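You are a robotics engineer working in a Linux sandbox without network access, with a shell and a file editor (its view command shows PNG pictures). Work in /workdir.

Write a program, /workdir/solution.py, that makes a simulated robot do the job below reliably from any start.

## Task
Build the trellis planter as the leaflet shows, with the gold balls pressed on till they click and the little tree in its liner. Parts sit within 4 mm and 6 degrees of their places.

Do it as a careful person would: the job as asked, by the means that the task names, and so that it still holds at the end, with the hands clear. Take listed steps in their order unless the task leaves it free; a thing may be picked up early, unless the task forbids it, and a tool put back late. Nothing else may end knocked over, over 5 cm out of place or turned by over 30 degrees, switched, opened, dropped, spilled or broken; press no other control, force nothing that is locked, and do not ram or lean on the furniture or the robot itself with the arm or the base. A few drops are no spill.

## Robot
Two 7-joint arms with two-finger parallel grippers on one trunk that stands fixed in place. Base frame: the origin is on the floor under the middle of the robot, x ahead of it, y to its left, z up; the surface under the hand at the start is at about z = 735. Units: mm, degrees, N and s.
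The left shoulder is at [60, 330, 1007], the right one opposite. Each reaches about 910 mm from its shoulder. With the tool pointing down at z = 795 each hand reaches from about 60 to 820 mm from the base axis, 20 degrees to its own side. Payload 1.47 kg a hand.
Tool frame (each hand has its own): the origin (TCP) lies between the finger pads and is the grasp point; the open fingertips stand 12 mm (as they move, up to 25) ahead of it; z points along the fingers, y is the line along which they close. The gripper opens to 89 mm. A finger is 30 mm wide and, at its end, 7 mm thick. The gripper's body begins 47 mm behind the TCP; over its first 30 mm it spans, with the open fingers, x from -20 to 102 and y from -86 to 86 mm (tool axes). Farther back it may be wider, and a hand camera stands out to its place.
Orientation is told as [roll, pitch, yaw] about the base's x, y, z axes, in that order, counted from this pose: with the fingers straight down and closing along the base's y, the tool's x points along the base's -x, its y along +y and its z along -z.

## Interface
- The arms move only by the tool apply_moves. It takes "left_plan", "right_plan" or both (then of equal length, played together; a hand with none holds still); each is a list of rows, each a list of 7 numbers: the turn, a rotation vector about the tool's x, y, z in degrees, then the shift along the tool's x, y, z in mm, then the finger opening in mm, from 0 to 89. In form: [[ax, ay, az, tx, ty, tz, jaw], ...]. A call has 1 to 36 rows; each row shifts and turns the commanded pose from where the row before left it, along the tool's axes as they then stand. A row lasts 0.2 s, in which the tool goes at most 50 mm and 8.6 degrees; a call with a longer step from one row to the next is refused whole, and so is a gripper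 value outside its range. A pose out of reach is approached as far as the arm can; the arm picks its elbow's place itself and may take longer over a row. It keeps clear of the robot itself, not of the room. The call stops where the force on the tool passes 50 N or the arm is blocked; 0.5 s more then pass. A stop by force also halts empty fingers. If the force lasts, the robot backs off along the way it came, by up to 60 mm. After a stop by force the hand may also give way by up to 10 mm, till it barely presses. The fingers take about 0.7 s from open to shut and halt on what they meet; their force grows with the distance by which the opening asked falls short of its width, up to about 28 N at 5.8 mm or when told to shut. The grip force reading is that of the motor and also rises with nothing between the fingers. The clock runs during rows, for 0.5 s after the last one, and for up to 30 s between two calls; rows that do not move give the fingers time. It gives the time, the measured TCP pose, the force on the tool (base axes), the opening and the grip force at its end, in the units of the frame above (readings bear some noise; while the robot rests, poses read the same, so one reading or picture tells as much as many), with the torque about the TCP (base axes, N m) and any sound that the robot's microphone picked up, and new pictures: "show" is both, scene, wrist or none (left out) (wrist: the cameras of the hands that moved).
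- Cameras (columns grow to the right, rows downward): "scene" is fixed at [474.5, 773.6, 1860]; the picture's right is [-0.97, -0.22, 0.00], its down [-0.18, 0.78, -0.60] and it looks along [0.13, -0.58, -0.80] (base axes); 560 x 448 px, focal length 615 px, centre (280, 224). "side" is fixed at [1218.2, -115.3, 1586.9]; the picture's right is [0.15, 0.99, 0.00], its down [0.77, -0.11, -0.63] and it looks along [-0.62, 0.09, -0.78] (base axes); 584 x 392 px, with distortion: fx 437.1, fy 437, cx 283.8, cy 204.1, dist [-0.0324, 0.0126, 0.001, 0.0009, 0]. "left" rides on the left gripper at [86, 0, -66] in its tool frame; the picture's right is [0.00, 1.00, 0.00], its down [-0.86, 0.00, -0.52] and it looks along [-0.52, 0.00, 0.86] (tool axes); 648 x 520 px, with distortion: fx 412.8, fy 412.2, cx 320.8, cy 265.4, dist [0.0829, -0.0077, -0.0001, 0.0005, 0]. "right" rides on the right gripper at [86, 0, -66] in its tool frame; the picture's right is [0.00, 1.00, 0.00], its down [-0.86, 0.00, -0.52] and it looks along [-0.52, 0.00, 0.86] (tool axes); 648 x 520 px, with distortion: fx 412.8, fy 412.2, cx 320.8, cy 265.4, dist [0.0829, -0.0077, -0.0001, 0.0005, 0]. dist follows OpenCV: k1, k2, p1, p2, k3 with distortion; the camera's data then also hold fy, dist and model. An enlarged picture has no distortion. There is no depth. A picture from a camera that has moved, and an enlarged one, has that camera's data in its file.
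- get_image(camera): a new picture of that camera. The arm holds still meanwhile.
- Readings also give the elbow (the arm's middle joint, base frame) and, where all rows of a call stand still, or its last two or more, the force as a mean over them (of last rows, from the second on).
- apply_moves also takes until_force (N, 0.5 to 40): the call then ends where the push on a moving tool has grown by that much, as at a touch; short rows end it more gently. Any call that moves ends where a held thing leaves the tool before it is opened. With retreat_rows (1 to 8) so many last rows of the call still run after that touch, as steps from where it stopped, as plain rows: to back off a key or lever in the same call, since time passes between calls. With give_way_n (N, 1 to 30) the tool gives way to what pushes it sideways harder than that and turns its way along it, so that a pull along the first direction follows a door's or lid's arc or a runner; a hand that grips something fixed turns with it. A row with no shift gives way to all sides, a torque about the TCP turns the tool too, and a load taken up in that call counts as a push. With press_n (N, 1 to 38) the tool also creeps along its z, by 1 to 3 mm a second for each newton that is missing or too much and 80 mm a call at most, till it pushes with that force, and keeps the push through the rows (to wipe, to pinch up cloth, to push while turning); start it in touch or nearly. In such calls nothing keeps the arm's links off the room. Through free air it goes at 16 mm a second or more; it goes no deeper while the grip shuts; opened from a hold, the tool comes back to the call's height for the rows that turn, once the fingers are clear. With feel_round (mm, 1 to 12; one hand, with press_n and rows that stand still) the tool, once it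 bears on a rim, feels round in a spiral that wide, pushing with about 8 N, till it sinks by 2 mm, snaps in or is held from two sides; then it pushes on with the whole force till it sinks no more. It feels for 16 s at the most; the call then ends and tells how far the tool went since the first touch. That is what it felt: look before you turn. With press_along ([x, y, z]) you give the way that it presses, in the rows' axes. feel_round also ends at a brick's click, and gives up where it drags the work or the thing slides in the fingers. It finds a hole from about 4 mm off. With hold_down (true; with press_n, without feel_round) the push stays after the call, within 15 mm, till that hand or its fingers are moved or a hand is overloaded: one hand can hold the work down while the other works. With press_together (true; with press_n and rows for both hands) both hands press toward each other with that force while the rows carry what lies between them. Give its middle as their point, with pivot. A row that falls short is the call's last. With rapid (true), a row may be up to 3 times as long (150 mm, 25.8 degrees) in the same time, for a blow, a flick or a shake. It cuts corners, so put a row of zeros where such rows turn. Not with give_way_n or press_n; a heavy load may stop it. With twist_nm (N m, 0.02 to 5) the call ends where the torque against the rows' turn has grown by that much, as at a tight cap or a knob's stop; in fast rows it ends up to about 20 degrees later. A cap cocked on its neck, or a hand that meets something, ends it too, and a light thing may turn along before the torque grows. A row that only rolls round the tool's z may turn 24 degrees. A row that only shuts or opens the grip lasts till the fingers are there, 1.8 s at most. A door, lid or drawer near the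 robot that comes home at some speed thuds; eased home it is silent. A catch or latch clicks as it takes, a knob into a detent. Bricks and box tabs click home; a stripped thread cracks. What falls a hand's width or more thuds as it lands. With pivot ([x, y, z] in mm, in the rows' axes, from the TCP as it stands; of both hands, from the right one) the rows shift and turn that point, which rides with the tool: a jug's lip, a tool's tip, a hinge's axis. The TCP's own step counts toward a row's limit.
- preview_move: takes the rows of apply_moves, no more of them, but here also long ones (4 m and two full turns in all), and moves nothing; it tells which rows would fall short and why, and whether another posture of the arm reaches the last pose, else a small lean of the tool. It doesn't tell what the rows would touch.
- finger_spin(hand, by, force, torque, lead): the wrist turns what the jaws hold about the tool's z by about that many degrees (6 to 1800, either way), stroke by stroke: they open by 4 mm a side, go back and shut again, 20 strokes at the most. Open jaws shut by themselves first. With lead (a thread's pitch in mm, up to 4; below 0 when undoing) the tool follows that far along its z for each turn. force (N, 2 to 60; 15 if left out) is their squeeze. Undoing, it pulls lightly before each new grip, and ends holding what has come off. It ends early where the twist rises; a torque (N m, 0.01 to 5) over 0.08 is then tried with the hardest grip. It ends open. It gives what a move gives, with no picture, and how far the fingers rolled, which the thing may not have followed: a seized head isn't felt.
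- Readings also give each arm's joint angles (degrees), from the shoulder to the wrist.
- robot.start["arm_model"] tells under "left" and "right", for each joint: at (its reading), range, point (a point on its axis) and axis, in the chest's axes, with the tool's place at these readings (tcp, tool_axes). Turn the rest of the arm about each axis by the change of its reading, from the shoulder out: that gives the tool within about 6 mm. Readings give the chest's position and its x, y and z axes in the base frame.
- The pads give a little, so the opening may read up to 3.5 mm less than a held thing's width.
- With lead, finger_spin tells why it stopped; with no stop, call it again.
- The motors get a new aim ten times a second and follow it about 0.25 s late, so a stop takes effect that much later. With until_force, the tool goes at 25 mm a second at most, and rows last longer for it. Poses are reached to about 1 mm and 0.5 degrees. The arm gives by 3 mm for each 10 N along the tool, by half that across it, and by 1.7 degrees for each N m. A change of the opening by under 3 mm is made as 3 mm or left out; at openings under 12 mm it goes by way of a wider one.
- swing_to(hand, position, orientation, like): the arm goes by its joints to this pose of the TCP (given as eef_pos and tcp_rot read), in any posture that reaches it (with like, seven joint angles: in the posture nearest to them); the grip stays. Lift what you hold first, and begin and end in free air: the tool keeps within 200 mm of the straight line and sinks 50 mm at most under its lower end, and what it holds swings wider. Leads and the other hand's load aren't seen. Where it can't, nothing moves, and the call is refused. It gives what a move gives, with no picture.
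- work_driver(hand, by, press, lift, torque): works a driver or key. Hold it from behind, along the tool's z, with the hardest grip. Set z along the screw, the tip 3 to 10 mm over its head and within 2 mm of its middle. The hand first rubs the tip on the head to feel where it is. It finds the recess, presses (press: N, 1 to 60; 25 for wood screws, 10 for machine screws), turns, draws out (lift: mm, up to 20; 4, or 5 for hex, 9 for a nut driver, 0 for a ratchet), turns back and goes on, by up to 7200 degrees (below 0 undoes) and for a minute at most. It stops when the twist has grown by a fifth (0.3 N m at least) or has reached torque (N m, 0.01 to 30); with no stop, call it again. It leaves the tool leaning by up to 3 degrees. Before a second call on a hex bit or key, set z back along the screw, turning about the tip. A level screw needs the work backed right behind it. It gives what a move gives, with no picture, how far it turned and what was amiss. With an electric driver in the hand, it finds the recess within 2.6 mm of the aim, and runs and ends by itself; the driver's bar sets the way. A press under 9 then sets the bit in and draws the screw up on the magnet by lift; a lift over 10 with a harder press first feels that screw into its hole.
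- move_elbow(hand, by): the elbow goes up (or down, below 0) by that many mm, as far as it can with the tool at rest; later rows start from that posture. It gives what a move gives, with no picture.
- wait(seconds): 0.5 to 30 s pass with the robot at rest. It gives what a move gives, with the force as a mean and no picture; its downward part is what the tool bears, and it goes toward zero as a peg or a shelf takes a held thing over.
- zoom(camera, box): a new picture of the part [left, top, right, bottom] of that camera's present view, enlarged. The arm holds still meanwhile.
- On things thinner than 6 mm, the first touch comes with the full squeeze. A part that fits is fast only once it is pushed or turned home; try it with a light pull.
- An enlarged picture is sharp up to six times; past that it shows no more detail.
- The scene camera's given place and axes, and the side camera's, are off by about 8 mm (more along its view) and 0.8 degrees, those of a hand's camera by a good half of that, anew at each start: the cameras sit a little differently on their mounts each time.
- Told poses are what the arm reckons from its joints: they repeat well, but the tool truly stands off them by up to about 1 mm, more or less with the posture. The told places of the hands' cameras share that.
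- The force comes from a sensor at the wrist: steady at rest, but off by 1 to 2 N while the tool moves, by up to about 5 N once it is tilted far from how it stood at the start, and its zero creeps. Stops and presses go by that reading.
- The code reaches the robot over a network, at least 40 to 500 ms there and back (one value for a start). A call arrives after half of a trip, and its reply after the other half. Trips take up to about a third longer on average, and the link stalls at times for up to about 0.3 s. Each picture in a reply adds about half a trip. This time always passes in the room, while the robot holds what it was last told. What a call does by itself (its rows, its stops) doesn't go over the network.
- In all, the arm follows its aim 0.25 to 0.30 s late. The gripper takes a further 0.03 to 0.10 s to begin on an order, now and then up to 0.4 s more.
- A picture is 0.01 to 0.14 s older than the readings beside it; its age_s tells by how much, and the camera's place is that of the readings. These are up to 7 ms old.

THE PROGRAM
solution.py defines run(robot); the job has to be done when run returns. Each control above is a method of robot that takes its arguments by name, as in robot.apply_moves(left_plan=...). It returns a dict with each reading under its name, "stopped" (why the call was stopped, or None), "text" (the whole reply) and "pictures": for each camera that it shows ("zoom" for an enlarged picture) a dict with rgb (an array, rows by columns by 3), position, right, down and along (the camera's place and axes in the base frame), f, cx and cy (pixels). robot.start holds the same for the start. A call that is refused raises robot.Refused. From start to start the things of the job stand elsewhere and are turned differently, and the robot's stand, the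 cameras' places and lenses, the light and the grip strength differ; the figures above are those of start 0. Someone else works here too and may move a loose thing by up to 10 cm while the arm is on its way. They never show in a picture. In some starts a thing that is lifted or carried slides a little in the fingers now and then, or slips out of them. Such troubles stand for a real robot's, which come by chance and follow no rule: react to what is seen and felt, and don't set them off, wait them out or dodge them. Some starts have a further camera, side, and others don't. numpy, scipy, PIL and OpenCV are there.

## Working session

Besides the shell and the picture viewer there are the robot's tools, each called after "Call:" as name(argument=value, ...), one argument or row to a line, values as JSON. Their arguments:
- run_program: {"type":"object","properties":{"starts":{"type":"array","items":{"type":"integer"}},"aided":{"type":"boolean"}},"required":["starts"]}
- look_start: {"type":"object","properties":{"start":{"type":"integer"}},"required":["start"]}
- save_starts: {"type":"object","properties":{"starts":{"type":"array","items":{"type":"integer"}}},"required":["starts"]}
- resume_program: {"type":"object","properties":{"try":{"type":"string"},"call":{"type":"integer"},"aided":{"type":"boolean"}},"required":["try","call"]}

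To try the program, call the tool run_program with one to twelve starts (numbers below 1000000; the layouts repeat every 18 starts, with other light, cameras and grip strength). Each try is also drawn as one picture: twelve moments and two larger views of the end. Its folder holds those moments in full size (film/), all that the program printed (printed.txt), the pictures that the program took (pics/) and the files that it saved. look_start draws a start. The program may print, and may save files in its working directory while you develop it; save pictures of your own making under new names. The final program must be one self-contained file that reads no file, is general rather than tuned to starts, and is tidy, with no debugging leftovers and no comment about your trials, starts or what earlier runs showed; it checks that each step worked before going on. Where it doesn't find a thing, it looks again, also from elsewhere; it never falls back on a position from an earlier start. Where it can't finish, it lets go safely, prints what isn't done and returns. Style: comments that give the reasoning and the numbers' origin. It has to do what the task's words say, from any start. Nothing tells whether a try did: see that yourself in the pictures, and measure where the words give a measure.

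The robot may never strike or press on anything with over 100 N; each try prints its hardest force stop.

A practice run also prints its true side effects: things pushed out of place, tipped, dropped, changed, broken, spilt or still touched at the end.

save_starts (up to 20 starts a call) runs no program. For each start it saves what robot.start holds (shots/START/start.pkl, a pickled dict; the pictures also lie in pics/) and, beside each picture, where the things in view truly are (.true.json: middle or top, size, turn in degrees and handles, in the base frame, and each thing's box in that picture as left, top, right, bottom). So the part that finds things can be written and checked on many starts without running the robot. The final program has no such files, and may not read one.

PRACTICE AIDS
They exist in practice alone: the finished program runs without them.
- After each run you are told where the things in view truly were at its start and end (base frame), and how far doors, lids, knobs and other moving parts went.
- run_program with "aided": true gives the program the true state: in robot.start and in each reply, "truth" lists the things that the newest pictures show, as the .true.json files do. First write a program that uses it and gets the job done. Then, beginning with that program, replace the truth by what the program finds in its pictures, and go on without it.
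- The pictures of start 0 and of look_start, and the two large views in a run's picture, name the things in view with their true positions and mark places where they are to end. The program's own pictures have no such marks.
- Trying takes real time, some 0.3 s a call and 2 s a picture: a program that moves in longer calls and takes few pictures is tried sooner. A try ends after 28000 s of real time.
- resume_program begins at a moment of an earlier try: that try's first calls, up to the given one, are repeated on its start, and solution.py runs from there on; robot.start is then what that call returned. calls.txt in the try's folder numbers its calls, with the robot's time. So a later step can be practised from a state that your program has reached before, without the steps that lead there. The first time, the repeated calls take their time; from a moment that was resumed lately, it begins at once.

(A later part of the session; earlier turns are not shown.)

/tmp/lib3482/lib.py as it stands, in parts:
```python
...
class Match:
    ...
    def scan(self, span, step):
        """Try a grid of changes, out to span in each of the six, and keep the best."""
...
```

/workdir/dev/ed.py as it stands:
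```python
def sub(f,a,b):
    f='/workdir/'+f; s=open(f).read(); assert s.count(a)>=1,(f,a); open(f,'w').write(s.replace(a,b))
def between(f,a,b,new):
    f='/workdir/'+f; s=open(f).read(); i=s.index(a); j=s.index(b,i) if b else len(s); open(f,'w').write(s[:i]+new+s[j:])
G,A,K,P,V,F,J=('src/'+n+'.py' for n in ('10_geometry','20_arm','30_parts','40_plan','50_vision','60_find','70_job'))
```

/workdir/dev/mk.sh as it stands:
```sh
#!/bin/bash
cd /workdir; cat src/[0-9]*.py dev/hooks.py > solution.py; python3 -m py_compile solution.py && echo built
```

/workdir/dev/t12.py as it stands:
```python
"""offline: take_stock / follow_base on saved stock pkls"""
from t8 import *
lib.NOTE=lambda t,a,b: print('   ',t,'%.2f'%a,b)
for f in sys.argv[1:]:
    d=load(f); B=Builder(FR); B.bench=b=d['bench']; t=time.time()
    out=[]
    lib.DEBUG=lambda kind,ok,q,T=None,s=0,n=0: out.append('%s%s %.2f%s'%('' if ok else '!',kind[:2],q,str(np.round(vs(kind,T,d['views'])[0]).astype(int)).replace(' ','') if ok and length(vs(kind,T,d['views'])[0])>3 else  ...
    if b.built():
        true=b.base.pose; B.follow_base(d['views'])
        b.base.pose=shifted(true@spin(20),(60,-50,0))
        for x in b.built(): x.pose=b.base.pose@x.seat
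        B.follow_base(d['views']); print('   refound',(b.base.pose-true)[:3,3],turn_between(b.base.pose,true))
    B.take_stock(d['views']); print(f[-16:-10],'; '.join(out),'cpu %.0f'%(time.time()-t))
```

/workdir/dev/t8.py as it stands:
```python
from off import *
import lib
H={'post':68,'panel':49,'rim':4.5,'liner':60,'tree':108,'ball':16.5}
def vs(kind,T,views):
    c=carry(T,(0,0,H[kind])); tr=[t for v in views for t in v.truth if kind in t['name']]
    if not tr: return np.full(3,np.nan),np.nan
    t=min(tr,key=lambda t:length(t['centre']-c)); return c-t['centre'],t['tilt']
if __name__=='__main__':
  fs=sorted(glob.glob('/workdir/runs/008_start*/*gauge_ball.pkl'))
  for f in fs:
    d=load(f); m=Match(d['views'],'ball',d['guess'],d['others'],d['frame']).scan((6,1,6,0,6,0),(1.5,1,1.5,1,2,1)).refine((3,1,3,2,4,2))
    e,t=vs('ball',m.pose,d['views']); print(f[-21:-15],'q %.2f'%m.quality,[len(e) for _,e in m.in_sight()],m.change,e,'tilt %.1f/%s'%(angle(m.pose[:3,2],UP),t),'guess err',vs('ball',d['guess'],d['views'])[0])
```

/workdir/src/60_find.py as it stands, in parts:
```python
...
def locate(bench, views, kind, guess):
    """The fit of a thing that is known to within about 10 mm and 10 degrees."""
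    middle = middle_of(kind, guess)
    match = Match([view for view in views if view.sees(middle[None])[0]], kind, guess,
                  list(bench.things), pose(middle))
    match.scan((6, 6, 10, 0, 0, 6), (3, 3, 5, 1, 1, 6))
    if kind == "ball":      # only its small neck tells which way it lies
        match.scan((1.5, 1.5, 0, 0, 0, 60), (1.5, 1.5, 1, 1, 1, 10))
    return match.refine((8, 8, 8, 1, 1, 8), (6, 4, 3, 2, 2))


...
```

```bash
cd /workdir/dev; python3 - <<'E'
from ed import *
sub(F,'''    match.scan((6, 6, 10, 0, 0, 6), (3, 3, 5, 1, 1, 6))
''','''    # A panel's height is left alone: its frame would fit almost as well 8 mm higher.
    match.scan((6, 6, 10 * (kind != "panel"), 0, 0, 6), (2, 2, 5, 1, 1, 6))
''')
E
R=../runs; (python3 t12.py $R/008_start[2-4]/00??_stock.pkl $R/007*/00??_stock.pkl >/tmp/o1 & python3 t12.py $R/008_start[5-7]/00??_stock.pkl > /tmp/o2; wait); cat /tmp/o1 /tmp/o2; ./mk.sh
```

```text
2/0068 tr 0.85; li 0.70; !ri 0.93; !ri 0.48; ba 0.90; ba 0.86; ba 0.81; ba 0.77 cpu 15
3/0068 tr 0.66; li 0.70; !ri 0.93; ba 0.91; ba 0.89; ba 0.88; ba 0.86; !ba 0.48 cpu 16
4/0068 tr 0.83; li 0.74; !ri 0.89; pa 0.69; pa 0.68; pa 0.65; pa 0.65; ba 0.87; ba 0.86; ba 0.86; ba 0.77; !ba 0.50 cpu 15
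0/0069 tr 0.82; li 0.71; !ri 0.91; ba 0.85; ba 0.81; ba 0.72; ba 0.71 cpu 17
1/0071 tr 0.84; li 0.65; !ri 0.89; ba 0.89; ba 0.89; ba 0.88; ba 0.84 cpu 16
5/0068 tr 0.84; li 0.69; !ri 0.91; ba 0.88; ba 0.84; ba 0.83; ba 0.78 cpu 16
6/0069 tr 0.88[-1-13]; li 0.68; !ri 0.88; pa 0.69; pa 0.69; pa 0.67; ba 0.81; ba 0.80; ba 0.80; ba 0.65 cpu 15
7/0068 tr 0.78; li 0.64; !ri 0.93; ba 0.87; ba 0.87; ba 0.84; ba 0.81 cpu 17
built
```

Call:
run_program(
  starts=[1,3,6,8,11,15],
  aided=true,
)

```text
start 1: the program ran to its end; ended at 823 s after 445 calls; force stops 0; side effects: none; picture: runs/009_start1/film.png
truly, at the start (base frame, mm): grooved post middle [560.0, -82.0, 813.0], turned -90.0 degrees; grooved post middle [560.0, -134.0, 813.0], turned -90.0 degrees; grooved post middle [560.0, -186.0, 813.0], turned -90.0 degrees; grooved post middle [560.0, -238.0, 813.0], turned -90.0 degrees; trellis panel middle [625.0, 370.0, 794.0], turned -90.0 degrees; trellis panel middle [683.0, 370.0, 794.0], turned -90.0 degrees; trellis panel middle [741.0, 370.0, 794.0], turned -90.0 degrees; trellis panel middle [799.0, 370.0, 794.0], turned -90.0 degrees; planter rim middle [794.0, 90.0, 763.0], turned -90.0 degrees; zinc liner middle [792.0, -85.0, 805.0], turned -47.0 degrees; silk box tree middle [667.0, -64.0, 853.0], turned 108.0 degrees; ball finial middle [680.0, 218.0, 761.0], turned -133.0 degrees; ball finial middle [720.0, 273.0, 761.0], turned 69.0 degrees; ball finial middle [663.0, 266.0, 761.0], turned 67.0 degrees; ball finial middle [764.0, 231.0, 761.0], turned -62.0 degrees; planter base middle [615.0, 90.0, 756.0], turned -90.0 degrees
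truly, at the end (base frame, mm): grooved post middle [673.0, 32.0, 819.0], turned 89.0 degrees; grooved post middle [673.0, 148.0, 819.0], turned -90.0 degrees; grooved post middle [557.0, 32.0, 819.0], turned -1.0 degrees; grooved post middle [557.0, 148.0, 819.0], turned 179.0 degrees; trellis panel middle [615.0, 32.0, 816.0], turned 0.0 degrees; trellis panel middle [557.0, 90.0, 816.0], turned -90.0 degrees; trellis panel middle [669.0, 369.0, 763.0], turned -90.0 degrees; trellis panel middle [615.0, 147.0, 816.0], turned 0.0 degrees; planter rim middle [794.0, 90.0, 763.0], turned -90.0 degrees; zinc liner middle [792.0, -85.0, 805.0], turned -47.0 degrees; silk box tree middle [667.0, -64.0, 853.0], turned 108.0 degrees; ball finial middle [680.0, 218.0, 761.0], turned -133.0 degrees; ball finial middle [720.0, 273.0, 761.0], turned 69.0 degrees; ball finial middle [663.0, 266.0, 761.0], turned 67.0 degrees; ball finial middle [764.0, 231.0, 761.0], turned -62.0 degrees
   at call 224
Looking again, as the part slipped out of the fingers.
   at call 290
Looking again, as no loose panel is to be seen.
   at call 331
Looking again, as no loose panel is to be seen.
   at call 369
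Looking again, as no loose panel is to be seen.
   at call 407
Looking again, as no loose panel is to be seen.
   at call 445
Stopping, as no loose panel is to be seen.
Not done: 1 x panel not built in, 1 x rim not built in, 4 x ball not built in, 1 x liner not built in, 1 x tree not built in.

start 3: the program ran to its end; ended at 847 s after 448 calls; force stops 0; side effects: none; picture: runs/009_start3/film.png
truly, at the start (base frame, mm): grooved post middle [560.0, -182.0, 813.0], turned -90.0 degrees; grooved post middle [560.0, -234.0, 813.0], turned -90.0 degrees; grooved post middle [560.0, -286.0, 813.0], turned -90.0 degrees; grooved post middle [560.0, -338.0, 813.0], turned -90.0 degrees; trellis panel middle [625.0, 270.0, 794.0], turned -90.0 degrees; trellis panel middle [683.0, 270.0, 794.0], turned -90.0 degrees; trellis panel middle [741.0, 270.0, 794.0], turned -90.0 degrees; trellis panel middle [799.0, 270.0, 794.0], turned -90.0 degrees; planter rim middle [794.0, -10.0, 763.0], turned -90.0 degrees; zinc liner middle [672.0, -185.0, 805.0], turned 1.0 degrees; silk box tree middle [709.0, -493.0, 775.0], turned -5.0 degrees; ball finial middle [647.0, 189.0, 761.0], turned -28.0 degrees; ball finial middle [582.0, 184.0, 761.0], turned 161.0 degrees; ball finial middle [697.0, 118.0, 761.0], turned 74.0 degrees; ball finial middle [608.0, 129.0, 761.0], turned 69.0 degrees; planter base middle [615.0, -10.0, 756.0], turned -90.0 degrees
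truly, at the end (base frame, mm): grooved post middle [557.0, -68.0, 819.0], turned -90.0 degrees; grooved post middle [673.0, 48.0, 819.0], turned 179.0 degrees; grooved post middle [673.0, -68.0, 819.0], turned -90.0 degrees; grooved post middle [557.0, 48.0, 819.0], turned 0.0 degrees; trellis panel middle [557.0, -10.0, 816.0], turned -90.0 degrees; trellis panel middle [616.0, 48.0, 816.0], turned 0.0 degrees; trellis panel middle [616.0, -68.0, 816.0], turned 0.0 degrees; trellis panel middle [673.0, -10.0, 816.0], turned -89.0 degrees; planter rim middle [616.0, -10.0, 872.0], turned 0.0 degrees; zinc liner middle [615.0, -11.0, 827.0], turned 135.0 degrees; silk box tree middle [709.0, -493.0, 775.0], turned -5.0 degrees; ball finial middle [557.0, 48.0, 893.0], turned 90.0 degrees; ball finial middle [674.0, -68.0, 893.0], turned 145.0 degrees; ball finial middle [673.0, 48.0, 893.0], turned -123.0 degrees; ball finial middle [557.0, -68.0, 893.0], turned -125.0 degrees; colour fan deck middle [850.0, -625.0, 743.0], turned -4.0 degrees
   at call 444
Looking again, as the right arm did not arrive: it fell short.
Stopping, as the right arm did not arrive: it fell short.
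The hands are not back at rest, as the right arm did not arrive: it fell short.
Not done: 1 x tree not built in.

start 6: the program ran to its end; ended at 2496 s after 1254 calls; force stops 0; side effects: none; picture: runs/009_start6/film.png
truly, at the start (base frame, mm): grooved post middle [560.0, -282.0, 813.0], turned -90.0 degrees; grooved post middle [560.0, -334.0, 813.0], turned -90.0 degrees; grooved post middle [560.0, -386.0, 813.0], turned -90.0 degrees; grooved post middle [560.0, -438.0, 813.0], turned -90.0 degrees; trellis panel middle [625.0, 170.0, 794.0], turned -90.0 degrees; trellis panel middle [683.0, 170.0, 794.0], turned -90.0 degrees; trellis panel middle [741.0, 170.0, 794.0], turned -90.0 degrees; trellis panel middle [799.0, 170.0, 794.0], turned -90.0 degrees; planter rim middle [794.0, -110.0, 763.0], turned -90.0 degrees; zinc liner middle [697.0, -266.0, 805.0], turned 2.0 degrees; silk box tree middle [779.0, -430.0, 853.0], turned -170.0 degrees; ball finial middle [682.0, 51.0, 761.0], turned 80.0 degrees; ball finial middle [636.0, 327.0, 746.0], turned 25.0 degrees; ball finial middle [771.0, 9.0, 761.0], turned 158.0 degrees; ball finial middle [601.0, 1.0, 761.0], turned -132.0 degrees; planter base middle [615.0, -110.0, 756.0], turned -90.0 degrees
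truly, at the end (base frame, mm): grooved post middle [674.0, -168.0, 819.0], turned -90.0 degrees; grooved post middle [558.0, -168.0, 819.0], turned -90.0 degrees; grooved post middle [558.0, -52.0, 819.0], turned -90.0 degrees; grooved post middle [674.0, -52.0, 819.0], turned -90.0 degrees; trellis panel middle [674.0, -110.0, 816.0], turned -90.0 degrees; trellis panel middle [558.0, -110.0, 816.0], turned -90.0 degrees; trellis panel middle [616.0, -52.0, 816.0], turned 0.0 degrees; trellis panel middle [616.0, -169.0, 816.0], turned 0.0 degrees; planter rim middle [615.0, -109.0, 871.0], turned -90.0 degrees; zinc liner middle [611.0, -105.0, 827.0], turned 7.0 degrees; silk box tree middle [779.0, -440.0, 853.0], turned -180.0 degrees; ball finial middle [558.0, -52.0, 893.0], turned -141.0 degrees; ball finial middle [674.0, -168.0, 893.0], turned 85.0 degrees; ball finial middle [674.0, -52.0, 893.0], turned 158.0 degrees; ball finial middle [558.0, -168.0, 893.0], turned 106.0 degrees; colour fan deck middle [850.0, -725.0, 743.0], turned -4.0 degrees
   at call 631
Looking again, as the tree does not go in.
   at call 802
Looking again, as the tree does not go in.
   at call 868
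Looking again, as the tree is not to be seen in the hand.
   at call 1039
Looking again, as the tree does not go in.
   at call 1209
Looking again, as the tree does not go in.
CRASH SystemError('dev cap')

start 8: the program ran to its end; ended at 2443 s after 1042 calls; force stops 0; side effects: tp tree is still touched; picture: runs/009_start8/film.png
truly, at the start (base frame, mm): grooved post middle [560.0, -232.0, 813.0], turned -90.0 degrees; grooved post middle [560.0, -284.0, 813.0], turned -90.0 degrees; grooved post middle [560.0, -336.0, 813.0], turned -90.0 degrees; grooved post middle [560.0, -388.0, 813.0], turned -90.0 degrees; trellis panel middle [625.0, 220.0, 794.0], turned -90.0 degrees; trellis panel middle [683.0, 220.0, 794.0], turned -90.0 degrees; trellis panel middle [741.0, 220.0, 794.0], turned -90.0 degrees; trellis panel middle [799.0, 220.0, 794.0], turned -90.0 degrees; planter rim middle [794.0, -60.0, 763.0], turned -90.0 degrees; zinc liner middle [685.0, -244.0, 805.0], turned -120.0 degrees; silk box tree middle [743.0, -411.0, 853.0], turned 43.0 degrees; ball finial middle [626.0, 397.0, 746.0], turned -156.0 degrees; ball finial middle [574.0, 179.0, 761.0], turned -63.0 degrees; ball finial middle [541.0, 309.0, 751.0], turned -18.0 degrees; ball finial middle [774.0, 309.0, 751.0], turned -97.0 degrees; serviette middle [731.0, 747.0, 751.0], its own corners [[751.0, 822.0, 736.0], [805.0, 701.0, 736.0], [763.0, 646.0, 736.0], [659.0, 794.0, 736.0]], 25% lying open
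truly, at the end (base frame, mm): grooved post middle [558.0, -2.0, 819.0], turned 0.0 degrees; grooved post middle [674.0, -118.0, 819.0], turned -90.0 degrees; grooved post middle [558.0, -118.0, 819.0], turned -90.0 degrees; grooved post middle [674.0, -2.0, 819.0], turned -90.0 degrees; trellis panel middle [616.0, -2.0, 816.0], turned 0.0 degrees; trellis panel middle [616.0, -118.0, 816.0], turned 0.0 degrees; trellis panel middle [674.0, -60.0, 816.0], turned -90.0 degrees; trellis panel middle [558.0, -61.0, 816.0], turned -90.0 degrees; planter rim middle [616.0, -60.0, 871.0], turned -90.0 degrees; zinc liner middle [615.0, -61.0, 827.0], turned -75.0 degrees; silk box tree middle [614.0, -61.0, 880.0], turned -15.0 degrees; ball finial middle [674.0, -118.0, 893.0], turned -8.0 degrees; ball finial middle [558.0, -118.0, 893.0], turned 116.0 degrees; ball finial middle [558.0, -2.0, 893.0], turned -92.0 degrees; ball finial middle [674.0, -2.0, 893.0], turned -127.0 degrees; planter base middle [615.0, -60.0, 756.0], turned -90.0 degrees
   at call 578
Looking again, as the tree does not go in.
   at call 749
Looking again, as the tree does not go in.
   at call 920
Looking again, as the tree does not go in.
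CRASH SystemError('dev cap')

start 11: the program ran to its end; ended at 1293 s after 650 calls; force stops 0; side effects: tp tree on the floor; picture: runs/009_start11/film.png
truly, at the start (base frame, mm): grooved post middle [560.0, -182.0, 813.0], turned -90.0 degrees; grooved post middle [560.0, -234.0, 813.0], turned -90.0 degrees; grooved post middle [560.0, -286.0, 813.0], turned -90.0 degrees; grooved post middle [560.0, -338.0, 813.0], turned -90.0 degrees; trellis panel middle [625.0, 270.0, 794.0], turned -90.0 degrees; trellis panel middle [683.0, 270.0, 794.0], turned -90.0 degrees; trellis panel middle [741.0, 270.0, 794.0], turned -90.0 degrees; trellis panel middle [799.0, 270.0, 794.0], turned -90.0 degrees; planter rim middle [794.0, -10.0, 763.0], turned -90.0 degrees; zinc liner middle [801.0, -266.0, 805.0], turned 41.0 degrees; silk box tree middle [644.0, -338.0, 853.0], turned 16.0 degrees; ball finial middle [544.0, 341.0, 761.0], turned -57.0 degrees; ball finial middle [618.0, 190.0, 761.0], turned -25.0 degrees; ball finial middle [594.0, 94.0, 761.0], turned -108.0 degrees; ball finial middle [743.0, 140.0, 761.0], turned -130.0 degrees; planter base middle [615.0, -10.0, 756.0], turned -90.0 degrees
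truly, at the end (base frame, mm): grooved post middle [557.0, 48.0, 819.0], turned 0.0 degrees; grooved post middle [557.0, -68.0, 819.0], turned -89.0 degrees; grooved post middle [673.0, -68.0, 819.0], turned -90.0 degrees; grooved post middle [673.0, 48.0, 819.0], turned 90.0 degrees; trellis panel middle [616.0, 48.0, 816.0], turned -1.0 degrees; trellis panel middle [557.0, -9.0, 816.0], turned -90.0 degrees; trellis panel middle [616.0, -68.0, 816.0], turned -1.0 degrees; trellis panel middle [673.0, -11.0, 816.0], turned -90.0 degrees; planter rim middle [615.0, -10.0, 872.0], turned -90.0 degrees; zinc liner middle [615.0, -10.0, 827.0], turned 174.0 degrees; silk box tree middle [415.0, 155.0, 45.0], turned -147.0 degrees; ball finial middle [557.0, 48.0, 893.0], turned 4.0 degrees; ball finial middle [557.0, -68.0, 893.0], turned -71.0 degrees; ball finial middle [673.0, -68.0, 893.0], turned -4.0 degrees; ball finial middle [673.0, 48.0, 893.0], turned -100.0 degrees
   at call 456
Looking again, as the part slipped out of the fingers.
   at call 498
Looking again, as no loose tree is to be seen.
   at call 536
Looking again, as no loose tree is to be seen.
   at call 574
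Looking again, as no loose tree is to be seen.
   at call 612
Looking again, as no loose tree is to be seen.
   at call 650
Stopping, as no loose tree is to be seen.
Not done: 1 x tree not built in.

start 15: the program ran to its end; ended at 1296 s after 687 calls; force stops 0; side effects: none; picture: runs/009_start15/film.png
truly, at the start (base frame, mm): grooved post middle [560.0, -232.0, 813.0], turned -90.0 degrees; grooved post middle [560.0, -284.0, 813.0], turned -90.0 degrees; grooved post middle [560.0, -336.0, 813.0], turned -90.0 degrees; grooved post middle [560.0, -388.0, 813.0], turned -90.0 degrees; trellis panel middle [625.0, 220.0, 794.0], turned -90.0 degrees; trellis panel middle [683.0, 220.0, 794.0], turned -90.0 degrees; trellis panel middle [741.0, 220.0, 794.0], turned -90.0 degrees; trellis panel middle [799.0, 220.0, 794.0], turned -90.0 degrees; planter rim middle [794.0, -60.0, 763.0], turned -90.0 degrees; zinc liner middle [707.0, -210.0, 805.0], turned 49.0 degrees; silk box tree middle [723.0, -393.0, 853.0], turned 96.0 degrees; ball finial middle [548.0, 383.0, 746.0], turned -148.0 degrees; ball finial middle [589.0, 90.0, 761.0], turned 178.0 degrees; ball finial middle [664.0, 75.0, 761.0], turned -55.0 degrees; ball finial middle [512.0, 138.0, 751.0], turned -12.0 degrees; serviette middle [731.0, 747.0, 751.0], its own corners [[751.0, 822.0, 736.0], [805.0, 701.0, 736.0], [763.0, 646.0, 736.0], [659.0, 794.0, 736.0]], 25% lying open
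truly, at the end (base frame, mm): grooved post middle [557.0, -118.0, 819.0], turned -90.0 degrees; grooved post middle [673.0, -2.0, 819.0], turned 179.0 degrees; grooved post middle [557.0, -2.0, 819.0], turned 0.0 degrees; grooved post middle [673.0, -118.0, 819.0], turned -90.0 degrees; trellis panel middle [558.0, -60.0, 816.0], turned -90.0 degrees; trellis panel middle [616.0, -2.0, 816.0], turned 0.0 degrees; trellis panel middle [616.0, -118.0, 816.0], turned 0.0 degrees; trellis panel middle [673.0, -60.0, 816.0], turned -90.0 degrees; planter rim middle [615.0, -60.0, 872.0], turned -90.0 degrees; zinc liner middle [707.0, -210.0, 805.0], turned 49.0 degrees; silk box tree middle [723.0, -393.0, 853.0], turned 96.0 degrees; ball finial middle [618.0, 47.0, 756.0], turned 54.0 degrees; ball finial middle [673.0, -118.0, 893.0], turned 32.0 degrees; ball finial middle [557.0, -2.0, 893.0], turned -160.0 degrees; ball finial middle [558.0, -118.0, 893.0], turned 93.0 degrees
   at call 143
Looking again, as no loose post is to be seen.
   at call 184
Looking again, as no loose post is to be seen.
   at call 493
Looking again, as the part slipped out of the fingers.
   at call 535
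Looking again, as neither hand can take a ball from where it is.
   at call 573
Looking again, as neither hand can take a ball from where it is.
   at call 611
Looking again, as neither hand can take a ball from where it is.
   at call 649
Looking again, as neither hand can take a ball from where it is.
   at call 687
Stopping, as neither hand can take a ball from where it is.
Not done: 1 x ball not built in, 1 x liner not built in, 1 x tree not built in.
```

```bash
cd /workdir/runs; f(){ sed 's/ q \[[^]]*\]//; s/the commanded pose.*one//; s/stopped in //' | cut -c1-165; }; for x in "1 224" "1 290" "11 456" "15 493" "15 143"; do set -- $x; echo "== $1"; grep -B9 "TROUBLE $2" 009_start$1/log.txt | f; done; echo == 3; tail -22 009_start3/log.txt | cut -c1-200; grep -E 'FIND post' 009_start15/log.txt | head -20
```

```text
== 1
  INSPECT panel q 0.90 n 253 [-0.  -0.2  0.  -0.4  0.2  0.1] vs [-0.4  0.2 -0.3] tilt 0.4/0
PLAN panel left [738.9 370.1 744. ] tilt 1 -> [672.6  90.1 766.7] grip -10 cost 2.7 
217 ap l 398 21  [742.5 357.6 902.7] [1.1 -9.7 89.7] F [0.1 0.3 -0.3] w 24.8 0.0  
  PRE panel q 0.82 n 163 [ 0.1 -0.1  0.1  0.1 -0.7  0.2] vs [-0.7  0.3 -0.9] tilt 0.5/0
220 ap l 401 3  [742.9 361.2 880.8] [0.6 -10.2 90.3] F [0.3 0.2 -0.1] w 24.8 0.1  
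221 ap l 404 12 until=6 [741.2 368.6 833.7] [0.6 -9.7 90.3] F [0.0 0.3 -0.4] w 24.8 0.0  
222 ap l 405 1  [741.3 368.5 833.6] [0.5 -9.7 90.3] F [0.6 0.4 -0.3] w 4.8 26.2  
223 ap l 407 7  [741.3 369.3 864.1] [0.6 -9.7 90.3] F [0.4 0.4 -0.6] w 4.8 25.9  
224 ap l 409 36  [708.6 361.9 1034.9] [-0.2 -9.8 94.3] F [-0.1 0.9 -0.2] w 0.0 22.5 row 8 (left hand): the held thing left the tool;  thud
TROUBLE 224 the part slipped out of the fingers
== 1
282 ap l 529 25 until=4 [614.7 148.0 942.8] [0.2 -0.5 179.9] F [0.0 0.6 -0.5] w 4.8 26.1  
  ENTERED True 86.5
283 ap l 533 18 until=5 [615.2 148.1 862.4] [0.2 -0.8 -179.7] F [0.0 0.5 -0.2] w 4.8 26.2  
284 ap l 535 11 until=4 [615.6 147.6 856.9] [0.2 -0.8 -179.7] F [0.0 0.5 0.4] w 4.8 25.8 row 6 (left hand): TOUCH 
  LOWERED True 0.5
285 ap l 536 1  [615.3 147.9 856.6] [0.2 -1.1 -179.7] F [0.1 0.9 0.0] w 14.1 0.0  
286 ap l 538 9  [614.8 148.0 926.9] [0.2 -1.1 -179.7] F [0.1 0.6 -0.1] w 14.1 0.1  
  watch q 0.94 n 67 [-0.2 -0.7 -0.2]
  INSPECT panel q 0.90 n 212 [-0.   0.7  0.2 -0.1  0.2  0.2] vs [-0.5  0.4 -0.1] tilt 0.2/0
TROUBLE 290 no loose panel is to be seen
== 11
  INSPECT liner q 0.62 n 275 [ 0.6 -0.2  0.3 -0.4 -0.2 -0. ] vs [ 0.   0.7 -0.6] tilt 0.4/0
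PLAN tree right [ 644.3 -338.4  746.1] tilt 0 -> [615.3  -9.8 769.2] grip 10 cost 0.2 
449 ap r 930 28  [645.8 -349.4 1005.1] [0.1 9.8 -75.2] F [-0.1 -0.2 -0.6] w 88.8 0.1  
  PRE tree q 0.85 n 122 [-0.1  1.2  0.  -0.2 -0.1 -0.4] vs [0.  0.7 1.1] tilt 0.4/0
452 ap r 933 3  [645.4 -345.0 983.6] [0.1 9.8 -75.2] F [-0.1 -0.3 -0.6] w 88.8 0.0  
453 ap r 936 12 until=6 [643.7 -337.0 936.5] [0.6 9.7 -75.1] F [-0.1 -0.1 -0.8] w 88.8 0.1  
454 ap r 938 1  [643.7 -337.0 936.5] [0.6 9.7 -75.1] F [-0.1 -0.4 -0.6] w 55.6 28.3  
455 ap r 940 7  [643.9 -336.6 966.3] [0.1 9.8 -75.2] F [-0.3 -0.1 -2.1] w 55.6 28.3  
456 ap r 944 23  [630.1 -185.0 1126.2] [0.2 7.6 -109.3] F [0.0 0.4 -0.9] w 0.0 16.5 row 13 (right hand): the held thing left the tool;  thud
TROUBLE 456 the part slipped out of the fingers
== 15
  INSPECT ball q 0.88 n 139 [ 0.3 -0.   0.6 -0.2 -0.2  0. ] vs [-0.6 -0.1  0.7] tilt 0.3/0
PLAN ball left [547.5 378.8 735.2] tilt 0 -> [672.8  -2.5 875.6] grip 10 cost 4.9 
486 ap l 948 35  [549.6 368.2 833.4] [0.5 9.9 -74.9] F [0.1 -1.0 0.1] w 38.0 0.0  
  PRE ball q 0.71 n 59 [ 0.9 -0.4 -0.1  0.   0.   0. ] vs [ 0.3 -0.5  0.6] tilt 0.3/0
489 ap l 950 3  [550.1 371.0 811.9] [0.0 10.1 -75.0] F [0.5 -1.0 -0.1] w 38.0 0.1  
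490 ap l 953 12 until=6 [548.1 378.7 764.6] [-0.1 9.7 -75.0] F [0.4 -0.8 0.2] w 38.0 0.1  
491 ap l 955 1  [548.1 378.7 764.7] [-0.1 9.7 -75.0] F [0.3 -1.0 0.0] w 23.5 23.5  
492 ap l 957 8  [548.1 379.1 794.7] [0.0 9.7 -74.6] F [0.2 -1.0 0.1] w 23.5 24.0  
493 ap l 962 29  [654.6 52.8 936.0] [1.4 7.5 169.1] F [0.5 -1.0 0.0] w 0.0 19.2 row 23 (left hand): the held thing left the tool;  thud
TROUBLE 493 the part slipped out of the fingers
== 15
135 ap r 245 4 until=4 [556.6 -119.1 872.6] [-0.5 0.5 88.3] F [-0.1 -0.2 -0.3] w 21.2 24.0  
136 ap r 248 10 until=4 [556.3 -118.4 862.6] [-0.1 0.0 88.8] F [1.4 -1.0 -1.0] w 21.2 24.2  
  ENTERED True 8.5
137 ap r 250 12 until=4 [556.5 -118.1 854.7] [0.1 0.1 88.8] F [0.2 -0.6 -0.1] w 21.2 24.0 row 9 (right hand): TOUCH 
  LOWERED True 0.6
138 ap r 251 1  [556.5 -118.2 854.6] [0.1 0.1 88.8] F [0.2 -0.2 -0.4] w 30.5 0.0  
139 ap r 254 9  [556.3 -118.1 924.7] [0.1 0.1 88.8] F [0.1 -0.2 -0.2] w 30.5 0.1  
  watch q 0.82 n 137 [-0.2  0.6  0.4]
  INSPECT post q 0.93 n 326 [ 0.2 -0.1 -0.1  0.  -0.2 -0.5] vs [-0.4 -0.1 -0.5] tilt 0.2/0
TROUBLE 143 no loose post is to be seen
== 3
427 ap r 809 7  [584.2 -39.2 1034.1] [2.3 -0.8 -44.5] F [0.1 0.4 -0.9] w 5.1 26.8 q [-127 -26 147 76 14 79 -115]  
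  watch q 0.94 n 66 [-0.9 -1.  -0.1]
  GAUGE liner q 0.70 n 325 [-1.2  0.1  0.2 -0.2 -0.6  0.4] vs [-0.1  0.4  0.7] tilt 0.7/1
432 ap r 814 6 until=4 [584.7 -39.9 1021.4] [2.9 0.1 -45.1] F [0.0 0.5 -1.0] w 5.1 27.5 q [-127 -26 147 79 15 77 -115]  
433 ap r 815 4 until=4 [584.9 -39.9 1016.4] [2.3 -0.1 -45.1] F [0.1 0.1 -1.2] w 5.1 27.4 q [-127 -26 147 79 15 77 -115]  
434 ap r 818 11 until=4 [584.3 -40.1 1006.6] [2.9 -0.3 -45.1] F [0.2 0.2 -1.1] w 5.1 26.9 q [-126 -26 147 82 15 74 -115]  
  ENTERED True 102.2
435 ap r 823 22 until=5 [584.3 -40.9 912.5] [2.5 -0.3 -45.1] F [-0.1 0.1 -1.1] w 5.1 26.5 q [-125 -29 148 92 18 61 -117]  
436 ap r 826 12 until=4 [584.9 -40.4 905.6] [2.6 -0.2 -45.1] F [0.2 0.2 0.5] w 5.1 27.4 q [-126 -29 149 93 18 60 -117] stopped in row 8 (right hand): TOUCH 
  LOWERED True 1.0
437 ap r 827 1  [584.9 -40.5 905.5] [2.6 -0.2 -45.1] F [-0.1 0.4 0.6] w 12.0 0.0 q [-126 -29 149 93 18 60 -117]  
438 ap r 829 9  [585.1 -39.9 976.3] [2.7 -0.2 -45.1] F [0.2 0.3 0.4] w 12.0 0.1 q [-125 -27 146 85 17 70 -116]  
  watch q 0.89 n 66 [-0.9 -1.1 -0.3]
  INSPECT liner q 0.65 n 278 [ 0.1  1.   0.9  0.7 -0.7 -0. ] vs [-1.4  0.2  0.4] tilt 1.0/0
PLAN tree right [ 707.2 -386.6  773.3] tilt 89 -> [ 707.6 -437.1  734.5] grip 60 cost 7.8 
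443 ap r 840 36  [685.7 -530.9 976.8] [-20.4 -24.0 108.2] F [0.1 0.3 0.3] w 36.0 0.1 q [-175 -68 90 60 100 116 29]  
444 ap r 843 4  [689.2 -534.0 923.9] [-20.4 -24.2 108.2] F [0.0 0.4 0.6] w 36.0 0.0 q [-173 -72 92 64 101 112 25]  
TROUBLE 444 the right arm did not arrive: it fell short
445 ap r 844 6  [684.2 -543.5 940.4] [-20.4 -24.1 108.1] F [0.1 0.2 0.5] w 36.0 0.0 q [-175 -72 90 62 102 114 26]  
446 ap r 845 24  [683.4 -542.2 950.1] [-20.3 -24.2 108.1] F [0.0 0.3 0.0] w 36.0 0.1 q [-176 -71 90 61 102 115 27]  
447 ap r 846 6  [682.2 -542.6 952.7] [-20.4 -24.2 108.2] F [0.1 0.2 0.3] w 36.0 0.1 q [-176 -71 90 61 102 115 27]  
448 ap r 847 23  [681.6 -541.4 961.6] [-20.4 -24.1 108.1] F [-0.2 0.1 0.3] w 36.0 0.1 q [-176 -70 90 61 100 115 27]  
FIND post True q 0.83 n 912 s 0.46 [ 559.6 -388.2  745.4] tilt 0
FIND post True q 0.81 n 984 s 0.47 [ 559.5 -335.9  745.6] tilt 0
FIND post True q 0.81 n 763 s 0.18 [ 558.8 -232.7  745.4] tilt 0
FIND post False q 0.60 n 388 s 0.56 [732.4   9.  755.7] tilt 90
FIND post False q 0.59 n 377 s 0.54 [ 855.7 -107.8  757.2] tilt 91
FIND post False q 0.61 n 310 s 0.53 [ 732.2 -127.1  757. ] tilt 90
FIND post True q 0.86 n 969 s 0.38 [ 559.4 -284.   745.6] tilt 0
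```

View /workdir/runs/009_start1/film.png

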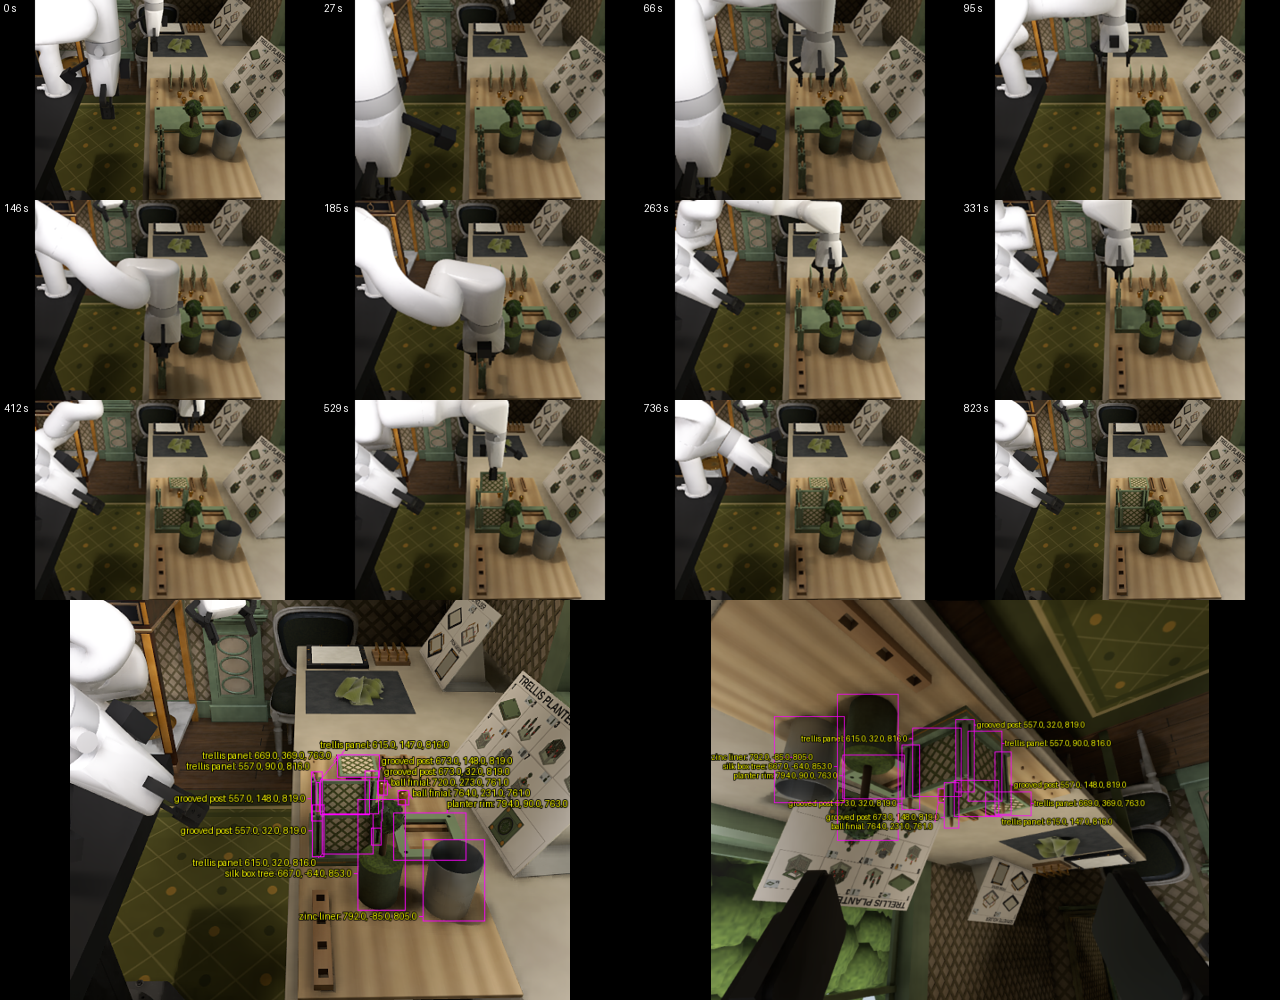

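```bash
cd /workdir/runs; for r in 009*; do echo "== $r"; grep -E 'GAUGE|left the tool|ENTERED False|PRESS' $r/log.txt | head -48 | tr -d '[]' | awk '/GAUGE/{printf "%s%s(%s,%s,%s) ", substr($2,1,2),substr($4,2),$7,$9,$11} /left the/{printf "DROP "} /ENTERED/{printf "MISS "} /PRESS/{printf "%s ",$2}' | sed 's/\([(,]-\?[0-9]*\)\.[0-9]*/\1/g'; echo; done; f(){ sed 's/ q \[[^]]*\]//; s/the commanded pose.*one//; s/stopped in //' | cut -c1-135; }; for n in 6 8; do sed -n '/PLAN tree/,$p' 009_start$n/log.txt | head -22 | grep -v watch | f; done
```

```text
== 009_start1
po.84(0,-0,0) MISS po.92(-0,0,-0) po.89(0,-1,0) po.89(-0,0,0) po.91(0,0,0) pa.82(-0,-0,0) pa.83(0,0,0) DROP pa.86(-0,-0,0) 
== 009_start11
po.89(-0,0,0) po.90(-0,-2,-0) po.89(-0,0,0) po.88(-1,-4,3) po.86(0,-0,-0) pa.76(-0,-1,-0) pa.76(-0,-0,0) pa.85(-0,1,0) pa.53(6,-16,2) pa.86(9,-21,9) pa.90(0,0,-0) ri.98(-0,-1,0) ba.82(0,0,0) snap ba.67(0,1,3) snap ba.89(0,1,-0) snap ba.82(-3,0,-0) snap li.82(0,-0,1) li.72(-0,1,0) DROP 
== 009_start15
po.96(0,-1,0) po.78(0,-0,-0) MISS po.78(-0,0,-0) po.82(0,0,-0) po.89(-0,-0,0) pa.77(-1,1,0) pa.87(-1,1,0) pa.89(-0,-3,1) pa.85(-0,-0,0) pa.78(0,0,-0) ri.94(0,-0,-0) ba.84(-0,2,0) snap ba.78(0,0,1) snap ba.70(0,0,1) snap ba.95(0,2,-2) ba.97(0,0,-0) DROP 
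== 009_start3
po.88(0,0,0) po.92(0,0,0) MISS po.91(-0,-0,0) po.87(-0,-0,0) po.85(0,-0,0) pa.77(0,0,0) pa.72(-0,0,0) pa.84(-0,-0,0) pa.73(-0,0,0) ri.96(-1,-1,0) ba.78(-0,0,-2) snap ba.68(1,0,4) ba.68(0,-0,1) snap ba.65(-0,0,-1) ba.65(0,-0,0) snap ba.89(-0,0,-0) snap li.68(1,-1,0) li.70(-1,0,-0) 
== 009_start6
po.79(-0,-2,-0) po.76(-1,1,-0) MISS po.78(0,-0,0) po.79(0,-0,-0) MISS po.83(0,-0,-0) po.78(-1,-1,-0) MISS po.70(-0,0,-0) MISS po.77(0,-0,-0) pa.81(-0,-19,0) pa.82(-1,0,-0) pa.83(-0,2,0) pa.81(-0,-0,-0) pa.82(-0,1,0) ri.91(0,-0,0) ba.83(1,-0,0) snap ba.84(-2,1,-1) snap ba.85(0,0,-0) snap ba.74(-0,0,-1) ba.72(0,0,2) ba.80(-0,-0,1) snap li.63(-0,-0,-0) li.66(-0,0,-0) tr.61(-1,-0,-0) tr.64(0,-0,-0) tr.64(-0,0,-0) tr.65(-0,-0,-0) tr.66(0,-0,-0) tr.69(-0,0,-0) tr.67(0,-0,-0) tr.62(-0,0,-0) tr.65(0,-0,-0) tr.66(0,-0,-0) tr.72(-1,-0,-1) tr.67(0,0,-0) tr.73(0,-0,0) tr.65(-0,0,0) tr.77(0,-0,-0) tr.71(-0,0,-0) tr.69(0,-0,-0) tr.73(0,-0,-0) 
== 009_start8
po.72(-1,0,-0) po.72(-3,0,-1) po.92(0,0,-0) po.81(-1,0,-0) pa.76(-0,1,0) pa.72(-0,0,0) pa.81(-4,-1,0) pa.83(-0,-0,0) pa.79(-0,1,-0) ri.89(-0,0,-0) ba.77(0,0,1) snap ba.83(0,-0,2) snap ba.89(1,-0,-0) snap ba.91(-1,-4,-0) ba.93(0,0,0) ba.72(-0,4,0) snap li.73(-0,-0,0) li.72(0,-0,0) tr.77(0,-0,-0) tr.81(-0,-0,-0) tr.82(-0,0,-0) tr.79(0,0,0) tr.76(-0,0,-0) tr.77(0,-0,-0) tr.80(-0,-0,0) tr.80(0,0,-0) tr.79(0,-0,0) tr.78(0,0,-0) tr.81(1,0,-0) tr.81(-0,0,-0) tr.81(-0,-0,0) tr.81(-0,0,0) tr.81(0,-0,0) tr.82(0,0,0) tr.82(0,0,0) tr.80(0,-0,0) tr.81(0,-0,0) tr.82(0,0,0) tr.80(1,0,-0) tr.82(0,0,-0) tr.82(0,0,0) tr.82(-0,-0,0) tr.81(0,-0,-0) tr.80(-0,0,-0) 
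PLAN tree right [ 779.8 -431.4  747.8] tilt 1 -> [ 614.6 -110.9  770. ] grip 20 cost 0.7 
504 ap r 972 20  [754.6 -441.8 1003.9] [0.9 20.6 -149.9] F [-0.3 -0.1 -0.7] w 88.8 0.1  
  PRE tree q 0.71 n 66 [-0.9  0.4 -0.   0.1 -0.   0.9] vs [-1.3 -0.   2.7] tilt 0.8/0
507 ap r 975 3  [761.4 -436.9 983.0] [0.5 20.4 -149.0] F [-0.4 -0.1 -0.8] w 88.8 0.0  
508 ap r 978 12 until=6 [777.4 -429.2 938.4] [0.5 20.4 -148.5] F [-0.2 -0.2 -0.7] w 88.8 0.0  
509 ap r 980 1  [777.3 -429.4 938.7] [0.5 20.4 -148.6] F [-0.2 -0.3 -0.6] w 54.9 27.7  
510 ap r 982 7  [776.6 -428.7 968.0] [0.5 20.4 -148.6] F [-0.5 -0.1 -1.8] w 54.9 28.2  
511 ap r 988 25  [613.8 -109.5 1095.3] [0.3 20.0 -90.1] F [0.1 -0.2 -1.5] w 54.9 27.9  
512 ap r 989 3  [614.8 -110.0 1098.1] [0.0 19.5 -89.7] F [0.2 0.0 -1.5] w 54.9 27.8  
  GAUGE tree q 0.61 n 251 [-1.3 -0.1 -0.7 -0.2 -0.6  0. ] vs [-0.7 -0.7  2.6] tilt 1.1/1
517 ap r 994 5 until=4 [614.8 -111.9 1086.2] [0.1 20.7 -90.0] F [0.1 0.0 -1.4] w 54.9 28.2  
518 ap r 995 4 until=4 [615.1 -111.7 1081.4] [0.1 20.7 -90.0] F [-0.1 -0.1 -1.5] w 54.9 28.5  
519 ap r 998 11 until=4 [615.2 -111.5 1072.0] [0.1 20.7 -90.0] F [0.2 -0.2 -1.5] w 54.9 27.7  
  ENTERED True 110.5
520 ap r 1003 23 until=5 [615.4 -112.1 968.4] [0.3 20.1 -89.9] F [-0.1 0.2 -1.6] w 54.9 28.2  
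521 ap r 1005 11 until=4 [615.0 -112.2 965.8] [0.3 20.1 -89.9] F [-0.1 -0.2 -0.3] w 54.9 27.8 row 5 (right hand): TOUCH 
522 ap r 1007 9 until=9 [615.3 -111.5 965.6] [0.0 20.8 -90.0] F [0.0 -0.3 -0.5] w 54.9 27.4 row 6 (right hand): TOUCH 
523 ap r 1012 25  [615.1 -110.8 1098.1] [0.0 20.7 -90.1] F [0.2 -0.2 -1.5] w 54.9 28.1  
524 ap r 1014 7  [614.8 -111.6 1098.7] [0.0 20.7 -90.0] F [0.2 -0.3 -1.6] w 54.9 28.4  
  GAUGE tree q 0.64 n 250 [ 0.2 -0.1 -0.2  0.1 -0.4  0. ] vs [-0.5 -1.4  2.1] tilt 0.3/0
PLAN tree right [ 742.7 -411.6  747.1] tilt 1 -> [614.4 -59.9 769.4] grip 10 cost 0.2 
451 ap r 1009 21  [731.0 -415.9 1005.4] [0.5 10.5 -149.4] F [0.1 0.0 2.3] w 88.7 0.1  
452 ap r 1010 3  [728.7 -416.0 1006.6] [1.1 10.2 -149.8] F [-0.3 0.0 2.0] w 88.7 0.1  
  PRE tree q 0.79 n 123 [ 0.7 -0.1  0.   0.2  0.2  0.2] vs [-1.3  0.8  2.1] tilt 0.7/0
455 ap r 1014 3  [732.7 -414.2 985.8] [0.7 10.0 -149.9] F [-0.5 0.3 1.8] w 88.7 0.1  
456 ap r 1018 12 until=6 [741.4 -411.4 938.8] [0.5 10.4 -149.9] F [-0.6 0.4 2.1] w 88.7 0.1  
457 ap r 1020 1  [741.5 -411.5 939.0] [0.4 10.5 -149.6] F [-0.5 0.1 2.2] w 54.1 27.5  
458 ap r 1022 7  [740.5 -410.2 967.8] [0.6 10.0 -149.5] F [-0.6 0.1 0.8] w 54.1 27.9  
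459 ap r 1028 24  [614.8 -60.5 1096.4] [0.1 10.4 150.1] F [-0.7 0.2 0.9] w 54.1 27.7  
  GAUGE tree q 0.77 n 271 [ 0.2 -0.4 -0.4 -0.1 -0.4 -0. ] vs [-1.   1.3  2.7] tilt 0.1/0
464 ap r 1034 5 until=4 [614.1 -62.1 1086.2] [0.2 10.4 149.6] F [-0.4 0.4 0.8] w 54.1 27.3  
465 ap r 1036 4 until=4 [614.8 -61.2 1081.0] [0.2 10.4 150.1] F [-0.4 0.6 0.8] w 54.1 27.2  
466 ap r 1039 11 until=4 [613.5 -62.1 1070.8] [-0.1 9.9 150.0] F [-0.7 0.5 0.8] w 54.1 27.9  
  ENTERED True 109.8
467 ap r 1045 23 until=5 [614.8 -62.7 968.2] [0.0 10.3 150.0] F [-0.8 0.8 0.3] w 54.1 27.8  
468 ap r 1047 11 until=4 [614.9 -62.7 966.5] [0.0 10.4 150.0] F [-0.5 0.7 1.6] w 54.1 28.0 row 3 (right hand): TOUCH 
469 ap r 1049 10 until=9 [615.2 -61.7 966.0] [0.2 10.6 149.9] F [-0.7 0.7 1.8] w 54.1 28.0 row 7 (right hand): TOUCH 
470 ap r 1055 24  [615.5 -62.2 1097.7] [0.2 10.6 150.0] F [-0.2 0.5 0.4] w 54.1 27.8  
471 ap r 1057 7  [614.4 -61.6 1098.6] [0.2 10.1 150.0] F [-0.4 0.3 0.4] w 54.1 27.9  
  GAUGE tree q 0.81 n 269 [-0.1  0.1 -0.2  0.  -0.1 -0. ] vs [-1.   1.3  2.8] tilt 0.4/1
```

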